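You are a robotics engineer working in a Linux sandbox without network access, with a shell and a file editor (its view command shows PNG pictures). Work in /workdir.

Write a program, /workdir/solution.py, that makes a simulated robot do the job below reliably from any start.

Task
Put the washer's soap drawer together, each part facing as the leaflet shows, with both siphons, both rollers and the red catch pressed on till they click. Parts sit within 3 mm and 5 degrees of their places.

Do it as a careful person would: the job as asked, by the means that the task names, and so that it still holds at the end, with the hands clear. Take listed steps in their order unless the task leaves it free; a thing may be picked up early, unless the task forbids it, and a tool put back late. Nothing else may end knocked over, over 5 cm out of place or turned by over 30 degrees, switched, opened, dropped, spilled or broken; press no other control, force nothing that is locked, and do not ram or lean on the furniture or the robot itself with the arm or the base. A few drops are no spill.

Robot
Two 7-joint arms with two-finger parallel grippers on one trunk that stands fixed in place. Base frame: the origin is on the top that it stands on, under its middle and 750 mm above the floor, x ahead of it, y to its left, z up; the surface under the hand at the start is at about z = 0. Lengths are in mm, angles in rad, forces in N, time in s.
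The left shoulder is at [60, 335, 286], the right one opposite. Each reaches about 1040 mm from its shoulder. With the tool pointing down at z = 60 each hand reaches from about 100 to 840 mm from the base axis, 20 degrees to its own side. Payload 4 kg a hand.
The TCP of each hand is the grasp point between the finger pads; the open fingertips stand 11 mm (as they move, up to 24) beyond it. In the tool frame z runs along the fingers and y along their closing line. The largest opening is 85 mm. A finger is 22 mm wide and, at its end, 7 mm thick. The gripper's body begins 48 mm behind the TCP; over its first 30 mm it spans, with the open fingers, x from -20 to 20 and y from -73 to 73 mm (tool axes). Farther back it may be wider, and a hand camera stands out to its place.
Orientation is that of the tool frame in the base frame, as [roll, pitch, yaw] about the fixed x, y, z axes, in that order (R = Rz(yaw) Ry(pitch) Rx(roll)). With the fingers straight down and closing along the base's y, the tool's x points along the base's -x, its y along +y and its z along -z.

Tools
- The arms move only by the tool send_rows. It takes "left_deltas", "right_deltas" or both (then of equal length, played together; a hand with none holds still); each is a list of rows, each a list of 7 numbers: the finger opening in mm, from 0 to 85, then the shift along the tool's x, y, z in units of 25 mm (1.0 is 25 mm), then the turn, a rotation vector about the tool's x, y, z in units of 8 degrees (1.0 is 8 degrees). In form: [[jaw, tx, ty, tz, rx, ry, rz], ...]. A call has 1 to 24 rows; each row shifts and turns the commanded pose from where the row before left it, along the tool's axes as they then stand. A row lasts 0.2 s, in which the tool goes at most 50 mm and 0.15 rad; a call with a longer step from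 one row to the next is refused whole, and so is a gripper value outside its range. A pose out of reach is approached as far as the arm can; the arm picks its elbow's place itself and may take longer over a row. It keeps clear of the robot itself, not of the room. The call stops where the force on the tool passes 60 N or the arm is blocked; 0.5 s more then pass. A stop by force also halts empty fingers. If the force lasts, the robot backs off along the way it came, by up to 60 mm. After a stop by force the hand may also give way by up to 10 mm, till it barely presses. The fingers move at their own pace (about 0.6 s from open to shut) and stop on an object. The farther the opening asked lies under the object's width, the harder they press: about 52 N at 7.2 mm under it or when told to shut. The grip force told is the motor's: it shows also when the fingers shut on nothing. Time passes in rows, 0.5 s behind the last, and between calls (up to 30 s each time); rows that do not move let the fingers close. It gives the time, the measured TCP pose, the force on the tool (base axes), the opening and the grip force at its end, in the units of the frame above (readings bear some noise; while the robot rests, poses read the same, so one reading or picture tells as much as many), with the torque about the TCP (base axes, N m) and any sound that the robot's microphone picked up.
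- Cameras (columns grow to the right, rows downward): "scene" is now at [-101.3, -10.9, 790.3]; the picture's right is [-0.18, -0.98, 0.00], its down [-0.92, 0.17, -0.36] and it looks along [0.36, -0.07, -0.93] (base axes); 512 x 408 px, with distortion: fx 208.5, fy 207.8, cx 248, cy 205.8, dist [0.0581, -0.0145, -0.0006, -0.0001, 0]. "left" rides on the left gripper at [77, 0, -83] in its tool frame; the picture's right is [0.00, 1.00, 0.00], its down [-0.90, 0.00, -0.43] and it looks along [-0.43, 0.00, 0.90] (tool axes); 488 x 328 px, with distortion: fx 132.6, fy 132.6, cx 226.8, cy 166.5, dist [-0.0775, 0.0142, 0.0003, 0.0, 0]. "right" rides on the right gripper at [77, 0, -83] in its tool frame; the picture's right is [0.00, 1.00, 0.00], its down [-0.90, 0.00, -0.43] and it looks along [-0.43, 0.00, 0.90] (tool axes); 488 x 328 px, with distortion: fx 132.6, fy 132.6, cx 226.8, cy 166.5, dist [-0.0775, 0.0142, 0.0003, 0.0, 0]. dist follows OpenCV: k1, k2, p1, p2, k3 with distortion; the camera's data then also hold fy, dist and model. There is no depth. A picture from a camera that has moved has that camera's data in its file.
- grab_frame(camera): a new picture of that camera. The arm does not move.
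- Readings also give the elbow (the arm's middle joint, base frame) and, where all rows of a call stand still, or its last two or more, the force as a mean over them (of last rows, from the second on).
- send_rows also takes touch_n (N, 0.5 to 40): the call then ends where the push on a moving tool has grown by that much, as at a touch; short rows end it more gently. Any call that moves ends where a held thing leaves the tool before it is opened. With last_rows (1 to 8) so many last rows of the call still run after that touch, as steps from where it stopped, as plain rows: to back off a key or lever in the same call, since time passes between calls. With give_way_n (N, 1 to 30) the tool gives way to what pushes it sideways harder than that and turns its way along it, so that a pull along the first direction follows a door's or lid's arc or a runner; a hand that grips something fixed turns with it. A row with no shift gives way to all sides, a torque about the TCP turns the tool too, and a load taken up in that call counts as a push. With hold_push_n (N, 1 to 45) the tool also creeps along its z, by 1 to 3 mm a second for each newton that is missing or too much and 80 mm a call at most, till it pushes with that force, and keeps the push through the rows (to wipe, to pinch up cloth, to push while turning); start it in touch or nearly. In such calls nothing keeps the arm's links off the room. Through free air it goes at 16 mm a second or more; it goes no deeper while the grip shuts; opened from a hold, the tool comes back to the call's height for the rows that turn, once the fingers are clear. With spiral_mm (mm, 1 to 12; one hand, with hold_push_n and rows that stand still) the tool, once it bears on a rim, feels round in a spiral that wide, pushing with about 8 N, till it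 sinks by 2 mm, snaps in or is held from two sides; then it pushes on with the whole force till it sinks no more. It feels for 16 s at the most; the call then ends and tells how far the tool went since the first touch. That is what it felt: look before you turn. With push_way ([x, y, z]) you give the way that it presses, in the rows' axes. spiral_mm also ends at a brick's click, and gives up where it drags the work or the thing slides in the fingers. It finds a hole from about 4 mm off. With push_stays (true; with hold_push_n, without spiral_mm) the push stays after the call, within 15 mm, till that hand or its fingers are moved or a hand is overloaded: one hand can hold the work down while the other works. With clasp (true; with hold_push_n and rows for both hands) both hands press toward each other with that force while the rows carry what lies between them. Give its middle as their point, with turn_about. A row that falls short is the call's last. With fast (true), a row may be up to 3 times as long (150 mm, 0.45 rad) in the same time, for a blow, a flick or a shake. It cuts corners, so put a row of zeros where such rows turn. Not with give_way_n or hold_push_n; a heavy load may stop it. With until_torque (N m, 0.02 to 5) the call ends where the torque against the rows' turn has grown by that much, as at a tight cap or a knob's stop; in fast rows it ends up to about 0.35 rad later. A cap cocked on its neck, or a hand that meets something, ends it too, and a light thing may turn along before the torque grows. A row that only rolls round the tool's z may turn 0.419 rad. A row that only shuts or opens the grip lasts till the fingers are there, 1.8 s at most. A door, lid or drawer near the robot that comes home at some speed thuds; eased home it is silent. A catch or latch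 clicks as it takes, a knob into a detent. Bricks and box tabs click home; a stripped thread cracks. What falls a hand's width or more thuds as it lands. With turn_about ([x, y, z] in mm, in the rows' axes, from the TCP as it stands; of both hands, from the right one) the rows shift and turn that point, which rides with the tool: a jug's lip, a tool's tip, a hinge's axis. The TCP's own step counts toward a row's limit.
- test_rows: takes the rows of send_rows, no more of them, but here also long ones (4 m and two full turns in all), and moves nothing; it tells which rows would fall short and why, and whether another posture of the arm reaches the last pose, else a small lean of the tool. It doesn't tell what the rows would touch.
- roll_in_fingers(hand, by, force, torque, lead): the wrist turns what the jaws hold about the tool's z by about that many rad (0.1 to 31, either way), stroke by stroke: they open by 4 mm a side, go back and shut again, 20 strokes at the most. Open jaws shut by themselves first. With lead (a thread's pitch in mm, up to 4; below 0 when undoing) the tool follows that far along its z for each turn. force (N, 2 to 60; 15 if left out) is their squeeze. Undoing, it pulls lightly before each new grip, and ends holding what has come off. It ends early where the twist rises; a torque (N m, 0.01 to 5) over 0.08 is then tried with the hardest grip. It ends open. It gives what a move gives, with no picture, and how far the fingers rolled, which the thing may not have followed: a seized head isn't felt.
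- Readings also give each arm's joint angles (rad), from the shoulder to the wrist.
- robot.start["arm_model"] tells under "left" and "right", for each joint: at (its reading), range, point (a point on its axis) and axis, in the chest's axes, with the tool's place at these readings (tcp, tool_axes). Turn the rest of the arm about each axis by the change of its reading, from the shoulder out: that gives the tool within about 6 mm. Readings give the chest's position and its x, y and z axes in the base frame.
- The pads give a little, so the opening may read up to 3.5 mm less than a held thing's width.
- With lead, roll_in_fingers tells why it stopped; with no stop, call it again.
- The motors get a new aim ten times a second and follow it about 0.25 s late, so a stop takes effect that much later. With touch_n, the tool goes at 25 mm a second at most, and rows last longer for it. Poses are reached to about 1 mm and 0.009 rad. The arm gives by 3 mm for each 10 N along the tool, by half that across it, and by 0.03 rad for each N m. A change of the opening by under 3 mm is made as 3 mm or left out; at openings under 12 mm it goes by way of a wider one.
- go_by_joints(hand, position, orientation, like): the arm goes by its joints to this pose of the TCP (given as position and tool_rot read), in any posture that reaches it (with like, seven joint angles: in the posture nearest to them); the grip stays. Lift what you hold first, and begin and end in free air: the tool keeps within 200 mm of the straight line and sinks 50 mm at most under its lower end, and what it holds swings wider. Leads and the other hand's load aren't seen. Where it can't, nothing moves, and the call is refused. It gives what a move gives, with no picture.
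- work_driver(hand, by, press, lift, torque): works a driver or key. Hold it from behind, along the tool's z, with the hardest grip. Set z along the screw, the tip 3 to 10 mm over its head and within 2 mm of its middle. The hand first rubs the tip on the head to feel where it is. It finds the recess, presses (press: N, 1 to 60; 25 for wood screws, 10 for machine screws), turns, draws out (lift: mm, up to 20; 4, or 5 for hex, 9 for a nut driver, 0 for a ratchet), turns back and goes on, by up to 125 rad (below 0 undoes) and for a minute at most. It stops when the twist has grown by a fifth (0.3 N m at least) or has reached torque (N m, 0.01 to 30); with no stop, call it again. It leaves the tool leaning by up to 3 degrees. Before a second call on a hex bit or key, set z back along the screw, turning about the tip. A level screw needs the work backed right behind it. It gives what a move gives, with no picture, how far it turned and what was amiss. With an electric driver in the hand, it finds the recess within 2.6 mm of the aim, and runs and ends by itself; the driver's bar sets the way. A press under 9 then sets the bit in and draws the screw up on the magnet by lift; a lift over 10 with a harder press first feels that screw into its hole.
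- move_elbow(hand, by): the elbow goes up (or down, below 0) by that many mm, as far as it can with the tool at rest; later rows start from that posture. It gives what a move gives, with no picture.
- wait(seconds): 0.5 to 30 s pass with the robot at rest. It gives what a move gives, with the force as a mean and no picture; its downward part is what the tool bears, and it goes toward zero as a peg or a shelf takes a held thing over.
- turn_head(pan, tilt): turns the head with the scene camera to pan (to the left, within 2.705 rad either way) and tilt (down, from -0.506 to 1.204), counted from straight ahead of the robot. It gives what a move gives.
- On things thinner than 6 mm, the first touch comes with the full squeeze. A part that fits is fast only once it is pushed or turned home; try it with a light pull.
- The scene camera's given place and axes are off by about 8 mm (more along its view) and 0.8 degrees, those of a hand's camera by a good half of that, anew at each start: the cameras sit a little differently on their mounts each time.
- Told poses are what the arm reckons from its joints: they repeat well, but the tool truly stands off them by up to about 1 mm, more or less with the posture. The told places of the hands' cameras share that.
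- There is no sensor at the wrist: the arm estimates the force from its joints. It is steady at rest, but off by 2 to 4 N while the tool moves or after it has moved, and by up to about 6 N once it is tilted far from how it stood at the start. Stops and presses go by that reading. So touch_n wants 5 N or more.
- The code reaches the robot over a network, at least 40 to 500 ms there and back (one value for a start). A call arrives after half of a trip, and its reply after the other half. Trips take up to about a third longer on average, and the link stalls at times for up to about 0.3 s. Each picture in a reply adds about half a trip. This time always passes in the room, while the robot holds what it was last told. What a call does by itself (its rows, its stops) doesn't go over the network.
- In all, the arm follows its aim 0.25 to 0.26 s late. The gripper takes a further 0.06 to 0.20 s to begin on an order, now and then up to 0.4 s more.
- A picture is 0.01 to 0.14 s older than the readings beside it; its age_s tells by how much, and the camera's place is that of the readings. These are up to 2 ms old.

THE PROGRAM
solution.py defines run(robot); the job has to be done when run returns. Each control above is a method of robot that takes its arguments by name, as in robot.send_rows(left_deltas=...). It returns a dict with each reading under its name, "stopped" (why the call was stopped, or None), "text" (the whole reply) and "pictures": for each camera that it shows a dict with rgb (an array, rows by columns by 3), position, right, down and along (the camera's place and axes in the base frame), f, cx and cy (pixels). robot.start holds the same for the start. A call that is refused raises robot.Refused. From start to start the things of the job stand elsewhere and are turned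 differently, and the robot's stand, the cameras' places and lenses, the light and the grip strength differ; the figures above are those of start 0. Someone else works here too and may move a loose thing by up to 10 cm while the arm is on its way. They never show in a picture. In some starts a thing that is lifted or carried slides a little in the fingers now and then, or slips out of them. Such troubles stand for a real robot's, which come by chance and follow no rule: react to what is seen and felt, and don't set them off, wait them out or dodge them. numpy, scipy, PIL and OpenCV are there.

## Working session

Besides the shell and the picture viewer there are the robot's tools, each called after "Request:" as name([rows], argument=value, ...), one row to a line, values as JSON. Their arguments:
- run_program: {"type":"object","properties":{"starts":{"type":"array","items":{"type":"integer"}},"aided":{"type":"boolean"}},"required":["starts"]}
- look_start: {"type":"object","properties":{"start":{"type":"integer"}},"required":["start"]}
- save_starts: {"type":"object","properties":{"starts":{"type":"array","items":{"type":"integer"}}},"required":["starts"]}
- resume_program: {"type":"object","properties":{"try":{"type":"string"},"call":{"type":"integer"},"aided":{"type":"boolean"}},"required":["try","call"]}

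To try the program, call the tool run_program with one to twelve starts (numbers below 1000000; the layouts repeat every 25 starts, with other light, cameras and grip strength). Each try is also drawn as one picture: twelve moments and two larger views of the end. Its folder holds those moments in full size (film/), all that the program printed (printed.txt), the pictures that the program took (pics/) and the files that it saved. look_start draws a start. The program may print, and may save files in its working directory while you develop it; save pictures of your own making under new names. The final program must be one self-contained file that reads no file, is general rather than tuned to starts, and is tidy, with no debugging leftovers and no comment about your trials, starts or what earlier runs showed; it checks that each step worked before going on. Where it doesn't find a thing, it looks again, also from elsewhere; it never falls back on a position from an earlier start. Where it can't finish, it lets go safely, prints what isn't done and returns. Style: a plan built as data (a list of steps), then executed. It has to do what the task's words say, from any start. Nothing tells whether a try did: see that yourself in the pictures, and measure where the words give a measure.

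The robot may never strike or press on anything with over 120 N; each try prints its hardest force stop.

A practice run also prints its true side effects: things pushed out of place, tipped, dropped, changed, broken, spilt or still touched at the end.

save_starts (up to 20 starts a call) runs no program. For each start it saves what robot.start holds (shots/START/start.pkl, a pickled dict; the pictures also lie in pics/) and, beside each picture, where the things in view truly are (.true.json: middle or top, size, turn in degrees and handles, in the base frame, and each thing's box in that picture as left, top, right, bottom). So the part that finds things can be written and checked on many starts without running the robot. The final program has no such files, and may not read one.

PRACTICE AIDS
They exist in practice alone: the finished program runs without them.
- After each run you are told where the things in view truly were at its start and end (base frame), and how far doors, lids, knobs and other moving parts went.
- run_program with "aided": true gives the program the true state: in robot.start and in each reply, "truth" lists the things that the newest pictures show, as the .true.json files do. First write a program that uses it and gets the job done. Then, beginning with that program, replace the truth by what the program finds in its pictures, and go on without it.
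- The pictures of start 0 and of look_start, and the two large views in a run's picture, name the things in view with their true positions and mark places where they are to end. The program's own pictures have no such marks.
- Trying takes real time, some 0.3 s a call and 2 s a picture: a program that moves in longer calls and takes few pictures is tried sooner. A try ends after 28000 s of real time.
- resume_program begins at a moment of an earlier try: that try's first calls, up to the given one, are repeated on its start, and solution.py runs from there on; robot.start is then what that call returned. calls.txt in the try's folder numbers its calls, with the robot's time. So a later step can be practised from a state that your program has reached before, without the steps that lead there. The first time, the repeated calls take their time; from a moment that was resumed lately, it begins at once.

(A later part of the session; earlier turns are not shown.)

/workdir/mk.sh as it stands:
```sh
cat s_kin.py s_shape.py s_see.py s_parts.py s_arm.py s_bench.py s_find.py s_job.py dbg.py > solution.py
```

```bash
cd /workdir && sh mk.sh && wc -l s_*.py dbg.py solution.py && cat s_kin.py s_shape.py
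```

```text
   153 s_arm.py
   213 s_bench.py
   186 s_find.py
   200 s_job.py
   138 s_kin.py
    79 s_parts.py
   302 s_see.py
   180 s_shape.py
   102 dbg.py
  1553 solution.py
  3106 total
import contextlib
import functools
import itertools
import re
from dataclasses import dataclass

import cv2
import numpy as np
from scipy.spatial.transform import Rotation

HANDS = ("left", "right")
UP = np.array([0.0, 0.0, 1.0])


# ---------------------------------------------------------------- geometry

def frame(place=(0, 0, 0), turn=None):
    """A 4x4 pose from a position and a rotation matrix."""
    pose = np.eye(4)
    pose[:3, 3] = place
    if turn is not None:
        pose[:3, :3] = turn
    return pose


def turned(axis, degrees):
    return frame(turn=Rotation.from_euler(axis, degrees, degrees=True).as_matrix())


def flat(x, y, z, yaw):
    return frame((x, y, z)) @ turned("z", yaw)


def nudge(change):
    """The pose of a shift (mm) and a rotation vector (degrees)."""
    return frame(change[:3], cv2.Rodrigues(np.radians(np.asarray(change[3:], float)))[0])


def apart(a, b):
    """Shift and rotation vector that lead from pose a to pose b, in a's axes."""
    step = inv(a) @ b
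    return np.r_[step[:3, 3], Rotation.from_matrix(step[:3, :3]).as_rotvec(degrees=True)]


def inv(pose):
    return frame(-pose[:3, :3].T @ pose[:3, 3], pose[:3, :3].T)


def carry(pose, points):
    return points @ pose[:3, :3].T + pose[:3, 3]


def raised(pose, height):
    return frame((0, 0, height)) @ pose


def yaw_of(pose):
    return np.degrees(np.arctan2(pose[1, 0], pose[0, 0]))


def lean_of(pose):
    return np.degrees(np.arccos(np.clip(pose[2, 2], -1, 1)))


def dot(a, b):
    return np.einsum("...i,...i->...", a, b)


def unit(vectors):
    return vectors / np.sqrt(dot(vectors, vectors) + 1e-20)[..., None]


POINTING_DOWN = turned("y", 180)


# ---------------------------------------------------------------- arm kinematics

class Chain:
    """Forward and inverse kinematics of one arm, for many postures at once."""

    def __init__(self, model, chest):
        self.at = np.array(model["at"])
        self.limits = np.array(model["range"])
        self.points = carry(chest, np.array(model["point"]))
        self.axes = unit(np.array(model["axis"])) @ chest[:3, :3].T
        self.tool = chest @ frame(model["tcp"], Rotation.from_matrix(np.array(model["tool_axes"]).T).as_matrix())
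        self.cross = np.array([np.cross(np.eye(3), axis) for axis in self.axes])

    def forward(self, joints):
        """Tool poses, joint places and joint axes for an array of postures."""
        change = np.atleast_2d(joints) - self.at
        turn = np.tile(np.eye(3), (len(change), 1, 1))
        shift = np.zeros((len(change), 3))
        points, axes = [], []
        for j, cross in enumerate(self.cross):
            points.append(turn @ self.points[j] + shift)
            axes.append(turn @ self.axes[j])
            angle = change[:, j, None, None]
            turn = turn @ (np.eye(3) + np.sin(angle) * cross + (1 - np.cos(angle)) * (cross @ cross))
            shift = points[-1] - turn @ self.points[j]
        tools = np.tile(np.eye(4), (len(change), 1, 1))
        tools[:, :3, :3] = turn @ self.tool[:3, :3]
        tools[:, :3, 3] = turn @ self.tool[:3, 3] + shift
        return tools, np.stack(points, 1), np.stack(axes, 1)

    def inverse(self, tools, swivel=0.0):
        """Elbow-up postures for tool poses, with the third joint at `swivel`; NaN where there is none."""
        tools = np.asarray(tools).reshape(-1, 4, 4)
        straight = self.forward(np.zeros(7))
        corner = straight[1][0]
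        upper, fore, hand = corner[3, 2] - corner[1, 2], corner[5, 2] - corner[3, 2], straight[0][0, 2, 3] - corner[5, 2]
        sense = straight[2][0, 0, 2]
        reach = tools[:, :3, 3] - hand * tools[:, :3, 2] - corner[1]
        span = np.linalg.norm(reach, axis=1)
        bend = np.arccos(np.clip((span ** 2 - upper ** 2 - fore ** 2) / (2 * upper * fore), -0.95, 0.995))
        azimuth = np.arctan2(reach[:, 1], reach[:, 0])
        joints = np.zeros((len(tools), 7))
        joints[:, 0] = sense * azimuth
        joints[:, 1] = np.arccos(reach[:, 2] / span) - np.arctan2(fore * np.sin(bend), upper + fore * np.cos(bend))
        joints[:, 3] = bend
        joints[:, 5] = np.pi - joints[:, 1] - bend
        joints[:, 6] = sense * (np.arctan2(tools[:, 1, 0], tools[:, 0, 0]) - azimuth)
        free = [0, 1, 3, 4, 5, 6]
        for k in range(14):
            joints[:, 2] = np.asarray(swivel) * min(1.0, k / 4)
            now, points, axes = self.forward(joints)
            miss = np.c_[(tools[:, :3, 3] - now[:, :3, 3]) / 300,
                         0.5 * np.cross(now[:, :3, :3], tools[:, :3, :3], axis=1).sum(2)]
            slopes = np.concatenate([np.cross(axes, now[:, None, :3, 3] - points) / 300, axes], 2)[:, free]
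            normal = slopes @ slopes.transpose(0, 2, 1) + 1e-4 * np.eye(6)
            joints[:, free] += np.clip(np.linalg.solve(normal, slopes @ miss[..., None])[..., 0], -0.4, 0.4)
        joints = (joints + np.pi) % (2 * np.pi) - np.pi
        joints[np.abs(miss).max(1) > 2e-3] = np.nan
        return joints

    def slack(self, joints):
        """How far (rad) each posture stays from the nearest end of a joint's range."""
        return np.nan_to_num(np.minimum(joints - self.limits[:, 0], self.limits[:, 1] - joints).min(-1), nan=-9)


# ---------------------------------------------------------------- shapes

class Shape:
    """A rigid thing made of boxes (x0, x1, y0, y1, z0, z1) and upright rods (x, y, radius, z0, z1).

    Walls are boxes whose top is lighter than their sides; bores are circles (x, y, radius, z, facing).
    """

    def __init__(self, boxes=(), rods=(), walls=(), bores=(), spacing=3.0):
        blocks = np.array([*walls, *boxes], float).reshape(-1, 3, 2)
        self.low, self.high = blocks.min(2), blocks.max(2)
        self.rods = np.array(rods, float).reshape(-1, 5)
        self.spacing = spacing
        rows = [row for k in range(len(blocks)) for row in self._box_edges(k, k < len(walls))]
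        for x, y, radius, z0, z1 in self.rods:
            rows += self._ring(x, y, radius, z0, -1, z1 - z0) + self._ring(x, y, radius, z1, 1, z1 - z0)
        rows = np.array(rows)
        point, side, cap = rows[:, :3], 0.2 * rows[:, 6:9], 0.2 * rows[:, 9:12]
        buried = np.any([self.gap(point + step) < 0 for step in (side + cap, side - cap, cap - side)], 0)
        holes = [row for x, y, radius, z, facing in bores for row in self._ring(x, y, radius, z, facing, 99)]
        self.edges = np.array([*rows[~buried], *holes])
        self.points = self.edges[:, :3]
        self.middle = (self.points.min(0) + self.points.max(0)) / 2
        self.radius = np.linalg.norm(self.points - self.middle, axis=1).max()

    def _box_edges(self, k, light_top):
        """Rows of: point, direction, the two faces' normals, those faces' widths, light-top flag."""
        low, size, axes = self.low[k], self.high[k] - self.low[k], np.eye(3)
        for along, u, v in ((0, 1, 2), (1, 0, 2), (2, 0, 1)):
            count = max(1, round(size[along] / self.spacing))
            for a, b, i in np.ndindex(2, 2, count):
                point = low + size * ((i + 0.5) / count * axes[along] + a * axes[u] + b * axes[v])
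                yield np.r_[point, axes[along], (2 * a - 1) * axes[u], (2 * b - 1) * axes[v],
                            size[v], size[u], light_top and v == 2 and b]

    def _ring(self, x, y, radius, z, facing, height):
        angles = np.linspace(0, 2 * np.pi, max(8, round(9 * radius / self.spacing)), endpoint=False)
        return [np.r_[x + radius * c, y + radius * s, z, -s, c, 0, c, s, 0, 0, 0, facing, height, 2 * radius, 0]
                for c, s in zip(np.cos(angles), np.sin(angles))]

    def open_edges(self):
        """The rows of `edges` that show from at least two of six places round about."""
        eyes = self.middle + 4 * self.radius * np.r_[np.eye(3), -np.eye(3)] + 0.7 * self.radius * UP
        return self.edges[np.sum([~self.hides(self.points, eye) for eye in eyes], 0) > 1]

    def skin(self):
        """Points spread over the surface, and their outward normals, each as long as its share of the area."""
        pitch, rows, axes = 1 + self.radius / 9, [], np.eye(3)
        for low, size in zip(self.low, self.high - self.low):
            for w, u, v in ((0, 1, 2), (1, 0, 2), (2, 0, 1)):
                m, n = np.ceil(size[[u, v]] / pitch).astype(int)
                rows += [np.r_[low + size * (far * axes[w] + (i + 0.5) / m * axes[u] + (j + 0.5) / n * axes[v]),
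                               (2 * far - 1) * axes[w] * size[u] * size[v] / (m * n)]
                         for far, i, j in np.ndindex(2, m, n)]
        for x, y, radius, z0, z1 in self.rods:
            m, n = np.ceil(np.array([2 * np.pi * radius, z1 - z0]) / pitch).astype(int)
            for angle in np.arange(m) * 2 * np.pi / m:
                out = radius * np.array([np.cos(angle), np.sin(angle), 0])
                rows += [np.r_[out + (x, y, z0 + (j + 0.5) / n * (z1 - z0)), out * 2 * np.pi * (z1 - z0) / (m * n)]
                         for j in range(n)]
                rows += [np.r_[share * out + (x, y, z), facing * UP * share / 1.2 * np.pi * radius ** 2 / m]
                         for share in (0.4, 0.8) for z, facing in ((z0, -1), (z1, 1))]
        rows = np.array(rows)
        rows = rows[self.gap(rows[:, :3] + 0.2 * unit(rows[:, 3:])) > 0]
        return rows[:, :3], rows[:, 3:]

    def gap(self, points):
        """Distance of points from the surface, below 0 inside."""
        points = points[..., None, :]
        over = np.maximum(self.low - points, points - self.high)
        x, y, radius, z0, z1 = self.rods.T
        rod = np.stack([np.hypot(points[..., 0] - x, points[..., 1] - y) - radius,
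                        np.maximum(z0 - points[..., 2], points[..., 2] - z1)], -1)
        gaps = [np.linalg.norm(np.maximum(part, 0), axis=-1) + np.minimum(part.max(-1), 0) for part in (over, rod)]
        return np.concatenate(gaps, -1).min(-1)

    def hides(self, points, eye, grow=-0.1):
        """Whether the shape lies between each point and the eye."""
        ray = eye - points
        ray = np.where(np.abs(ray) < 1e-6, 1e-6, ray)
        enter, leave = np.zeros((len(points), 1)), np.ones((len(points), 1))
        for axis in range(3):
            a = (self.low[:, axis] - grow - points[:, axis, None]) / ray[:, axis, None]
            b = (self.high[:, axis] + grow - points[:, axis, None]) / ray[:, axis, None]
            enter, leave = np.maximum(enter, np.minimum(a, b)), np.minimum(leave, np.maximum(a, b))
        hidden = (leave > enter).any(1)
        for x, y, radius, z0, z1 in self.rods:
            offset = points[:, :2] - (x, y)
            square, half = (ray[:, :2] ** 2).sum(1), (offset * ray[:, :2]).sum(1)
            root = np.sqrt(np.maximum(half ** 2 - square * ((offset ** 2).sum(1) - (radius + grow) ** 2), 0))
            a, b = (z0 - grow - points[:, 2]) / ray[:, 2], (z1 + grow - points[:, 2]) / ray[:, 2]
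            enter = np.maximum(np.maximum((-half - root) / square, np.minimum(a, b)), 0)
            hidden |= np.minimum(np.minimum((root - half) / square, np.maximum(a, b)), 1) > enter
        return hidden

    def outline(self, eye, focal):
        """Edge points that show from the eye: places, directions, outward normals and kinds.

        The kind is 1 on a contour, 0 on a crease, and 2 more at the light top of a wall.
        """
        edges = self.edges
        ray = eye - self.points
        scale = focal / (ray ** 2).sum(1)
        side, cap = (ray * edges[:, 6:9]).sum(1), (ray * edges[:, 9:12]).sum(1)
        side_px, cap_px = side * scale * edges[:, 12], cap * scale * edges[:, 13]
        contour = (side > 0) != (cap > 0)
        crease = (side_px > 3) & (cap_px > np.where(edges[:, 14] > 0, 1.2, 3))
        keep = contour | crease
        outward = np.where((side > 0)[:, None] & contour[:, None], edges[:, 9:12], edges[:, 6:9])
        rows = [np.c_[edges[:, :6], outward, contour + 2 * edges[:, 14]][keep]]
        for x, y, radius, z0, z1 in self.rods:
            toward = eye[:2] - (x, y)
            if np.hypot(*toward) > 1.2 * radius:
                heights = np.arange(z0 + 1, z1, self.spacing / 1.5)
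                for sign in (1, -1):
                    angle = np.arctan2(toward[1], toward[0]) + sign * np.arccos(radius / np.hypot(*toward))
                    c, s = np.cos(angle), np.sin(angle)
                    rows.append(np.array([[x + radius * c, y + radius * s, z, 0, 0, 1, c, s, 0, 1] for z in heights]))
        rows = np.concatenate(rows)
        rows = rows[~self.hides(rows[:, :3], eye)]
        return rows[:, :3], rows[:, 3:6], rows[:, 6:9], rows[:, 9].astype(int)


def fence(x0, x1, y0, y1, thick, z0, z1):
    return [(x0, x0 + thick, y0, y1, z0, z1), (x1 - thick, x1, y0, y1, z0, z1),
            (x0, x1, y0, y0 + thick, z0, z1), (x0, x1, y1 - thick, y1, z0, z1)]


def gate_shape(width):
    return Shape([(-width / 2, width / 2, -2, 2, 0, 55), (-13, 13, -2, 2, 55, 75)])


def tip_reach(opening):
    """How far the fingertips stand beyond the TCP."""
    return 24 - 13 * (opening / 85) ** 2.5


@functools.lru_cache(maxsize=None)
def hand_shape(opening):
    """Fingers, links, gripper body and camera in the tool frame, for a whole number of mm of opening."""
    half, tip = opening / 2, tip_reach(opening)
    finger = [(11, half, half + 7, 37.5, 0), (8, half + 7, half + 14, 42, 14), (14, half, half + 22, 58, 37),
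              (20, max(4, half - 14), half + 20, 90, 52), (12, half + 14, half + 36, 80, 42),
              (12, half + 14, 50 + half / 2, 80, 58)]
    boxes = [(-wide, wide, side * inner, side * outer, tip - back, tip - front)
             for wide, inner, outer, back, front in finger for side in (1, -1)]
    boxes += [(-20, 20, -64 - opening / 9, 64 + opening / 9, -78, -48), (-38, 38, -42, 42, -150, -78)]
    return Shape(boxes, spacing=8)


CAMERA_HOUSING = Shape([(45, 100, -50, 50, -120, -66)], spacing=20)
TRUNK = Shape(rods=[(0, 0, 48, 0, 60), (0, 0, 42, 60, 900)], spacing=25)
ARM_BASES = Shape(rods=[(60, 330, 50, 0, 340), (60, -330, 50, 0, 340)], spacing=25)

# The drawer's frame: origin under the middle of its box, y toward the rear, where the rollers go.
BODY = Shape(
    walls=[*fence(-90, 90, -110, 110, 3, 0, 60), (-22, -19, -110, 110, 0, 60), (33, 36, -110, 110, 0, 60),
           (-19, 33, -1.5, 1.5, 0, 60), *fence(-15.8, 15.8, 113.1, 132.8, 2.1, 0, 60)],
    boxes=[(-90, 90, -110, 110, 0, 4), (-80, -56, 110, 140, 0, 46), (56, 80, 110, 140, 0, 46),
           (-78, -58, -132, -110, 0, 10), (58, 78, -132, -110, 0, 10)],
    rods=[(7, 54.25, 6, 3, 35), (7, -54.25, 4.7, 3, 35), (-68, 127, 3, 46, 57.5), (68, 127, 3, 46, 57.5),
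          (-68, -122, 4, 10, 49), (68, -122, 4, 10, 49)],
    spacing=5)
SIPHON = Shape(rods=[(0, 0, 9.4, 0, 40)])
COVER = Shape([(-25.5, 25.5, -52, -43.2, 0, 4), (-25.5, 25.5, -20.2, 52, 0, 4), (-25.5, -15.9, -52, 52, 0, 4),
               (15.9, 25.5, -52, 52, 0, 4), (-5.8, 5.8, -12.8, 12.8, 4, 20)])
WIDE_GATE, NARROW_GATE = gate_shape(64), gate_shape(50)
ROLLER = Shape(rods=[(0, 0, 12, 0, 14)], bores=[(0, 0, 3.3, 14, 1), (0, 0, 3.3, 0, -1)], spacing=2.5)
CATCH = Shape([(-12, 12, -6, 6, 0, 30), (-9.2, 9.2, -21.6, -6, 25.5, 29.5)], spacing=2)
PANEL = Shape([(-105, 105, -28.7, -11.3, 0, 74)], [(x, 0, 8, 9, 50.3) for x in (-68, 68)],
              bores=[(x, 0, 4.3, 50.3, 1) for x in (-68, 68)], spacing=4)
FLOOR = 4
TRAY = Shape([(-100, 100, -130, 130, 0, FLOOR), *fence(-100, 100, -130, 130, 3, 0, 12)], spacing=6)
LEAFLET = Shape([(-210, 210, -3, 0, 0, 328)], spacing=10)
LEAFLET_LEAN = turned("x", -36)
WALL_BEHIND_LEAFLET = 195
```

```bash
cd /workdir && cat s_see.py s_parts.py
```

```text
# ---------------------------------------------------------------- pictures and edge fitting

# Tint, coolness and brightness as they differ from the table's (see View.tones), and how much each varies.
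COLOURS = {
    "table": ((0, 0, 0), (0.03, 0.12, 0.3)),
    "tray": ((-0.29, 0.17, -0.17), (0.06, 0.13, 0.35)),
    "grey": ((-0.055, 0.28, 0), (0.03, 0.11, 0.45)),
    "paper": ((-0.07, 0.17, 0.48), (0.03, 0.08, 0.18)),
    "slate": ((-0.07, 0.32, -0.3), (0.05, 0.12, 0.3)),
    "black": ((-0.07, 0.25, -1.15), (0.09, 0.16, 0.35)),
    "blue": ((-0.3, 0.85, -0.3), (0.13, 0.17, 0.4)),
    "yellow": ((-0.4, -0.8, -0.1), (0.15, 0.4, 0.4)),
    "red": ((0.72, 0.07, -0.6), (0.22, 0.18, 0.4)),
    "green": ((-0.85, 0.2, -0.45), (0.22, 0.16, 0.35)),
}
GLARE = 240
BLURS = (5, 5, 5, 3, 3, 3, 3, 2, 2, 2)
TABLE = np.array([(x, y, 0.0) for x in range(20, 800, 6) for y in range(-720, 720, 6)])


class Lens:
    """What is learnt about one hand camera: how it sits on its mount, and how it shows the table."""

    def __init__(self):
        self.mount = np.zeros(6)
        self.table = np.zeros(3)

    def learn_table(self, views, others):
        """Takes the commonest tone on the table in front of the robot as the table's."""
        ground = TABLE[(np.abs(TABLE - (300, 0, 0)) < (200, 450, 1)).all(1)]
        tones = np.concatenate([view.sample(view.tones, view.project(ground[view.shows(ground, others)])[:, None])[:, 0]
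                                for view in views])
        self.table = np.percentile(tones, (70, 30, 50), axis=0).diagonal()
        for _ in range(5):
            self.table = np.median(tones[unlikeness(tones - self.table, "table") < 8], 0)


def unlikeness(tones, colour):
    middle, spread = COLOURS[colour]
    return (((tones - middle) / spread) ** 2).sum(-1)


class View:
    """One picture of a hand camera, with the hand's state and the balls that enclose the arms at that time."""

    def __init__(self, picture, lens, tool, opening, limbs):
        self.rgb = np.asarray(picture["rgb"], np.float32)
        axes = np.stack([picture["right"], picture["down"], picture["along"]], 1)
        self.told = frame(picture["position"], Rotation.from_matrix(axes).as_matrix())
        self.focal = np.array([picture["f"], picture.get("fy", picture["f"])])
        self.centre = np.array([picture["cx"], picture["cy"]])
        self.dist = np.array(picture.get("dist", np.zeros(5)), float)
        self.lens, self.tool, self.opening, self.limbs = lens, tool, opening, limbs

    def tones(self):
        """Each pixel's tint (green to red), coolness (yellow to blue) and brightness, as logarithms."""
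        mix = np.array([[1, -1.45, 0.45], [0, -1, 1], [1 / 3, 1 / 3, 1 / 3]], np.float32)
        return np.log(cv2.GaussianBlur(self.rgb, None, 0.8) + 6) @ mix.T

    def grain(self):
        """Each pixel's edge strength, times the cosine and the sine of twice the edge's direction."""
        image = np.sqrt(cv2.GaussianBlur(self.rgb, None, 0.9) + 10)
        dx, dy = cv2.Sobel(image, -1, 1, 0) / 8, cv2.Sobel(image, -1, 0, 1) / 8
        grain = np.stack([dot(dx, dx) - dot(dy, dy), 2 * dot(dx, dy)], -1)
        return grain / (np.linalg.norm(grain, axis=2, keepdims=True) + 0.09)

    def rays(self):
        """The directions of every second pixel, in the camera's frame."""
        pixels = np.mgrid[:self.rgb.shape[0]:2, :self.rgb.shape[1]:2][::-1].reshape(2, -1).T
        plain = cv2.undistortPoints(((pixels - self.centre) / self.focal)[:, None], np.eye(3), self.dist)[:, 0]
        return unit(np.c_[plain, np.ones(len(plain))])

    @property
    def pose(self):
        return self.told @ nudge(self.lens.mount)

    def pixels(self, points):
        """Pixel places of points given in the camera's frame."""
        depth = np.maximum(points[..., 2], 1e-3)
        x, y = np.clip(points[..., 0] / depth, -3, 3), np.clip(points[..., 1] / depth, -3, 3)
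        k1, k2, p1, p2, k3 = self.dist.tolist()
        r2 = x * x + y * y
        radial = 1 + r2 * (k1 + r2 * (k2 + r2 * k3))
        bent = np.stack([x * radial + 2 * p1 * x * y + p2 * (r2 + 2 * x * x),
                         y * radial + p1 * (r2 + 2 * y * y) + 2 * p2 * x * y], -1)
        return bent * self.focal.astype(bent.dtype) + self.centre.astype(bent.dtype)

    def project(self, points):
        return self.pixels(carry(inv(self.pose), points))

    def hidden(self, points, others, grow=0.8):
        """Which points lie behind the robot or one of the other things."""
        eye = self.pose[:3, 3]
        rays, lengths = unit(points - eye), np.linalg.norm(points - eye, axis=1)

        def meets(centre, radius):
            along = rays @ (centre - eye)
            nearest = np.clip(along, 0, lengths)
            return ((centre - eye) ** 2).sum() - nearest * (2 * along - nearest) < radius ** 2

        hidden = np.zeros(len(points), bool)
        for centre, radius in self.limbs:
            hidden |= meets(centre, radius)
        for shape, pose in [(hand_shape(round(self.opening)), self.tool), (TRUNK, frame()), (ARM_BASES, frame()), *others]:
            near = ~hidden & meets(carry(pose, shape.middle), shape.radius + grow + 1)
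            if near.any():
                hidden[near] = shape.hides(carry(inv(pose), points[near]), carry(inv(pose), eye), grow)
        return hidden

    def shows(self, points, others):
        seen = carry(inv(self.pose), points)
        pixels = self.pixels(seen)
        shown = (seen[:, 2] > 20) & ((pixels > 4) & (pixels < np.array(self.rgb.shape[1::-1]) - 5)).all(1)
        shown[shown] = ~self.hidden(points[shown], others)
        return shown

    def evidence(self, colour, others):
        """Two maps, blank on the robot and the other things: the colour's likeness, and the grain by blur.

        The likeness is 1 where the colour shows, -1 on the table or a tray, and about 0 in glare.
        """
        eye, rays = self.pose[:3, 3], self.rays @ self.pose[:3, :3].T
        rows, columns, _ = self.rgb.shape
        clear = ~self.hidden(eye + rays * (eye[2] / np.maximum(-rays[:, 2], 0.1))[:, None], others, 2)
        clear = clear.reshape((rows + 1) // 2, -1).repeat(2, 0).repeat(2, 1)[:rows, :columns]
        tones = self.tones - self.lens.table
        ground = np.min([unlikeness(tones, name) for name in ("table", "tray") if name != colour], 0)
        likeness = np.clip((np.minimum(ground, 11) - unlikeness(tones, colour)) / 4, np.where(ground < 11, -1, -0.4), 1)
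        likeness = np.where(self.rgb.max(2) > GLARE, np.maximum(likeness, 0.1), likeness)
        grains = {}
        for blur in set(BLURS):
            grain = cv2.GaussianBlur(self.grain * clear[..., None], None, blur) * (1 + blur ** 2 / 2) ** 0.5
            grains[blur] = grain / np.maximum(1, np.linalg.norm(grain, axis=2, keepdims=True))
        return np.float32(likeness * clear), grains

    def trace(self, shape, pose, others=()):
        """The shape's visible edge points: camera-frame places, pixels, pixel normals, slopes and kinds.

        A slope tells how many pixels the edge moves outward as its point moves by 1 mm along each camera axis.
        """
        camera = self.pose
        points, along, outward, kinds = shape.outline((inv(pose) @ camera)[:3, 3], self.focal[0])
        to_camera = inv(camera) @ pose
        keep = self.shows(carry(pose, points), others) & (carry(pose, points)[:, 2] > -1.5)
        seen, turn = carry(to_camera, points[keep]), to_camera[:3, :3]
        pixels = self.pixels(seen)
        along, outward = along[keep] @ turn.T, outward[keep] @ turn.T
        across = unit(np.cross(seen, along))
        across *= np.where((across * outward).sum(1) < 0, -1, 1)[:, None]
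        tangent = unit(self.pixels(seen + 0.1 * along) - pixels)
        normals = tangent[:, ::-1] * (1, -1)
        gain = ((self.pixels(seen + 0.1 * across) - pixels) * normals).sum(1) / 0.1
        return seen, pixels, normals * np.sign(gain)[:, None], across * np.abs(gain)[:, None], kinds[keep]

    def sample(self, image, pixels, mode=cv2.INTER_LINEAR):
        return cv2.remap(image, pixels.astype(np.float32), None, mode) if pixels.size else np.zeros((0, 1, 3))

    def edges_near(self, pixels, normals, light_inside, window):
        """Offset (px, outward) and contrast of the likeliest edge within the window round each point."""
        step = 0.25 if window < 3 else 0.5
        lag = round(1 / step)
        offsets = np.arange(-window - 1, window + 1.01, step)
        line = pixels[:, None] + offsets[:, None] * normals[:, None]
        aside = (normals[:, ::-1] * (1, -1))[:, None]
        profile = sum(self.sample(self.rgb, line + k * aside, cv2.INTER_CUBIC) for k in (-1.2, 0, 1.2)) / 3
        change = profile[:, lag:] - profile[:, :-lag]
        offsets = offsets[:-lag] + 0.5
        size = np.sqrt((change ** 2).sum(2))
        peaks = (size[:, 1:-1] >= size[:, :-2]) & (size[:, 1:-1] > size[:, 2:])
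        peaks &= ~light_inside[:, None] | (change[:, 1:-1].sum(2) < 0)
        contrast = size / np.sqrt(profile.mean((1, 2)) + 10)[:, None]
        merit = peaks * np.minimum(contrast[:, 1:-1], 4) * np.exp(-0.5 * (offsets[1:-1] / (0.6 * window)) ** 2)
        rows, best = np.arange(len(pixels)), merit.argmax(1) + 1
        before, top, after = (size[rows, best + k] for k in (-1, 0, 1))
        fine = 0.5 * step * (before - after) / np.minimum(before - 2 * top + after, -1e-6)
        found = merit.max(1) > 0
        return np.where(found, offsets[best] + fine, 0), found * contrast[rows, best]


FREE = np.array([20.0, 20, 20, 20, 20, 20])
STANDING = np.array([20.0, 20, 0.05, 0.02, 0.02, 20])
MOUNT_SPREAD = np.array([5.0, 5, 5, 0.5, 0.5, 0.5])
NARROW = (3, 2, 1.5, 1.5)
WIDE = (8, 6, 5, 4, *NARROW)
WIDEST = (24, 20, 16, 14, 12, 10, 8, *WIDE)


def fit(shape, pose, views, spread, windows=NARROW, others=(), pivot=None, calibrate=False):
    """Moves a shape till its edges lie on those in the pictures; gives the pose and the share that matches.

    `spread` tells how far (mm, degrees) it may be off along and about the axes of `pivot`.
    With `calibrate`, the mount of the views' camera is fitted too.
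    """
    pivot = pose @ frame(shape.middle) if pivot is None else pivot
    start, change, support = inv(pivot) @ pose, np.zeros(6), 0.0
    lens = views[0].lens
    spread = np.r_[spread, MOUNT_SPREAD if calibrate else np.full(6, 1e-4)]
    for window in windows:
        normal = np.diag(1 / spread ** 2)
        pull = -normal @ np.r_[change, lens.mount * calibrate]
        matched = count = 0
        for view in views:
            seen, pixels, normals, slopes, kinds = view.trace(shape, pose, others)
            if len(seen) < 4:
                continue
            offsets, contrast = view.edges_near(pixels, normals, kinds > 1, window)
            weights = np.clip(contrast / 0.5 - 0.8, 0, 1) / (1 + (offsets / (0.3 * window)) ** 2)
            to_pivot = inv(pivot @ nudge(change)) @ view.pose
            local = slopes @ to_pivot[:3, :3].T
            rows = np.c_[local, np.radians(np.cross(carry(to_pivot, seen), local)),
                         -slopes, -np.radians(np.cross(seen, slopes))]
            normal += (rows * weights[:, None]).T @ rows
            pull += rows.T @ (weights * offsets)
            matched += ((contrast > 0.55) & (np.abs(offsets) < 0.8)).sum()
            count += len(seen)
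        step = np.linalg.solve(normal, pull)
        change = change + step[:6]
        if calibrate:
            lens.mount = lens.mount + step[6:]
        pose, support = pivot @ nudge(change) @ start, matched / max(count, 12)
    return pose, support


def agreement(shape, poses, maps, blur=2, most=400):
    """Three shares for each pose: the colour fills the outline and ends there; edges run along it; it shows."""
    chance = np.random.default_rng(0)
    points, normals = (np.float32(values) for values in shape.skin)
    pick = chance.permutation(len(points))[:most]
    points = np.r_[points[pick], 1.2 * points[pick] - 0.2 * np.float32(shape.middle)]
    normals, inside = np.tile(normals[pick], (2, 1)), np.arange(len(points)) < len(pick)
    edges = np.float32(shape.open_edges[chance.permutation(len(shape.open_edges))[:2 * most]])
    colour = shown = area = lined = length = 0
    for view, likeness, grains in maps:
        local = np.float32(inv(view.pose) @ poses)
        turn, shift = local[:, :3, :3].transpose(0, 2, 1), local[:, None, :3, 3]
        seen = points @ turn + shift
        shares = np.maximum(-dot(normals @ turn, seen), 0) / dot(seen, seen) ** 1.5
        values = view.sample(likeness, view.pixels(seen))
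        colour += (shares * values) @ np.where(inside, 2, -1.44)
        shown += (shares * (values != 0)) @ inside
        area += shares @ inside
        seen = edges[:, :3] @ turn + shift
        pixels = view.pixels(seen)
        dx, dy = unit(view.pixels(seen + edges[:, 3:6] @ turn) - pixels).transpose(2, 0, 1)
        facing = np.minimum(dot(edges[:, 6:9] @ turn, seen), dot(edges[:, 9:12] @ turn, seen)) < 0
        shares = facing / dot(seen, seen) ** 0.5
        lined += dot(shares, dot(view.sample(grains[blur], pixels), np.stack([dy * dy - dx * dx, -2 * dx * dy], -1)))
        length += shares.sum(1)
    return np.minimum(colour, 1.5 * shown) / area, lined / length, shown / area


def merit(shape, poses, maps, blur=2, most=400):
    """One figure for each pose; the larger a thing is, the more its edges count against its colour."""
    colour, lined, _ = agreement(shape, poses, maps, blur, most)
    return colour + (0.7 + shape.radius / 50) * lined


def placed(shape, rests, states):
    """Poses for rows of x and y of the shape's middle, the height of its foot, its yaw and its way of resting."""
    poses = np.tile(np.eye(4), (len(states), 1, 1))
    poses[:, :3, :3] = Rotation.from_euler("z", states[:, 3], degrees=True).as_matrix()
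    poses[:, :3, 3] = states[:, :3]
    centred = [frame(-np.r_[carry(rest, shape.middle)[:2], carry(rest, shape.points)[:, 2].min()]) @ rest for rest in rests]
    return poses @ np.array(centred)[states[:, 4].astype(int)]


def search(shape, maps, rests, heights, ground, yaws, count=5):
    """The likeliest few poses of a shape that rests above the ground points, with its foot within the heights."""
    chance = np.random.default_rng(0)
    above = ground + (0, 0, np.mean(heights) + carry(rests[0], shape.middle)[2])
    votes = sum(view.sample(likeness, view.project(above)[:, None])[:, 0] for view, likeness, _ in maps)
    votes = np.maximum(votes / votes.max(initial=0.1), 0).astype(float) ** 2 + 0.002
    spots = chance.choice(ground[:, :2], 6000, p=votes / votes.sum())
    states = np.c_[spots, chance.uniform(*heights, len(spots)), chance.uniform(*yaws, len(spots)),
                   chance.integers(len(rests), size=len(spots))]
    scores = merit(shape, placed(shape, rests, states), maps, BLURS[0], 50)
    states = distinct(states[np.argsort(-scores)], shape.radius / 5, 15 * count)
    for stride, blur in zip(np.geomspace(0.25, 0.03, len(BLURS)), BLURS):
        steps = chance.normal(size=(len(states), 14, 5)) * stride * (20 + shape.radius / 3, 20 + shape.radius / 3, 12, 50, 0)
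        steps[:, 0] = 0
        tries = states[:, None] + steps
        tries[..., 2] = np.clip(tries[..., 2], *heights)
        scores = merit(shape, placed(shape, rests, tries.reshape(-1, 5)), maps, blur, 150).reshape(len(states), -1)
        states = tries[np.arange(len(states)), scores.argmax(1)][np.argsort(-scores.max(1))]
        states = distinct(states, shape.radius / 8, max(2 * count, int(0.8 * len(states))))
    return placed(shape, rests, states[:count])


def distinct(states, distance, count):
    """The first so many states that differ from those before them."""
    keys = np.c_[states[:, :2] / distance, np.cos(np.radians(states[:, 3])) * 3, np.sin(np.radians(states[:, 3])) * 3,
                 states[:, 4] * 9]
    kept, free = [], np.ones(len(states), bool)
    while free.any() and len(kept) < count:
        kept.append(free.argmax())
        free &= np.linalg.norm(keys - keys[kept[-1]], axis=1) > 1
    return states[kept]


# ---------------------------------------------------------------- the parts and the plan

@dataclass(frozen=True)
class Hold:
    """Where the pads take a part, in the part's frame."""
    width: float
    pinch: tuple        # the middle of the stretch between the pads
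    depth: float        # the height of that stretch
    closing: float      # the closing line's turn from the part's y
    cost: float = 0

    def grasp(self, tilt):
        """The tool's pose on the part, leaning by `tilt` about the closing line."""
        lean = np.radians(tilt)
        beyond = (self.depth / 2 - 11 * abs(np.sin(lean))) / np.cos(lean)
        return (frame(self.pinch) @ turned("z", self.closing) @ turned("y", -tilt) @ POINTING_DOWN
                @ frame((0, 0, beyond - tip_reach(self.width))))


@dataclass(frozen=True, eq=False)
class Kind:
    """How one sort of thing rests, is held and is put in."""
    alike: tuple = (0,)             # the turns about its z that leave it the same
    holds: tuple = ()
    entry: float = 0                # how far above its seat it first meets the drawer
    clicks: bool = False
    rests: tuple = (frame(),)       # the ways it can rest, the usual one first
    heights: tuple = (0, FLOOR)        # how high above the table it may rest
    lean: float = 0.02              # by how many degrees it may lean as it rests
    yaws: tuple = (0, 360)


ROUND = tuple(range(0, 360, 15))
BODIES, TRAYS = Kind(heights=(0, 0)), Kind((0, 180), heights=(0, 0))
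LEAFLETS = Kind(rests=(LEAFLET_LEAN,), heights=(0, 0), yaws=(-160, -20))
SIPHONS = Kind(ROUND, (Hold(18.8, (0, 0, 30), 20, 0),), 27, True)
COVERS = Kind((0,), tuple(Hold(11.7, (0, 0, 13.5), 13, turn) for turn in (90, 270)), 8, heights=(0, 12), lean=10)
GATES = Kind((0, 180), (Hold(4, (0, 0, 67), 16, 0),), 56)
ROLLERS = Kind(ROUND, (Hold(24, (0, 0, 8.2), 11.6, 0), Hold(24, (0, 0, 11.6), 4.8, 0, 5)), 11.5, True)
CATCHES = Kind((0,), tuple(Hold(24, (0, 0, 24), 12, turn) for turn in (90, 270)), 14, True)
PANELS = Kind((0,), tuple(Hold(17.8, (x, -20, 62), 24, turn, abs(x) / 10) for x in (0, -42, 42) for turn in (0, 180)), 39)


@dataclass(frozen=True)
class Step:
    """One part, and its seat in the drawer's frame."""
    name: str
    colour: str
    shape: Shape
    kind: Kind
    seat: tuple
    corner: tuple = None            # the corner that goes in first, of a plate that fits snugly between walls


PLAN = [
    Step("softener siphon", "blue", SIPHON, SIPHONS, (7, 54.25, 8)),
    Step("bleach siphon", "yellow", SIPHON, SIPHONS, (7, -54.25, 8)),
    Step("softener cover", "blue", COVER, COVERS, (7, 54.25, 52), (25.5, -52, 0)),
    Step("bleach cover", "yellow", COVER, COVERS, (7, -54.25, 52), (25.5, 52, 0)),
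    Step("wide gate", "green", WIDE_GATE, GATES, (-54.5, 30, 4)),
    Step("narrow gate", "slate", NARROW_GATE, GATES, (61.5, -20, 4)),
    Step("left roller", "black", ROLLER, ROLLERS, (-68, 127, 46)),
    Step("right roller", "black", ROLLER, ROLLERS, (68, 127, 46)),
    Step("release catch", "red", CATCH, CATCHES, (0, 123, 46)),
    Step("front panel", "grey", PANEL, PANELS, (0, -122, 1)),
]


@dataclass(eq=False)
class Thing:
    """Something on the table; `pose` is None while it isn't known, and `last` is then where it was."""
    name: str
    colour: str
    shape: Shape
    kind: Kind
    pose: np.ndarray = None
    last: np.ndarray = None
```

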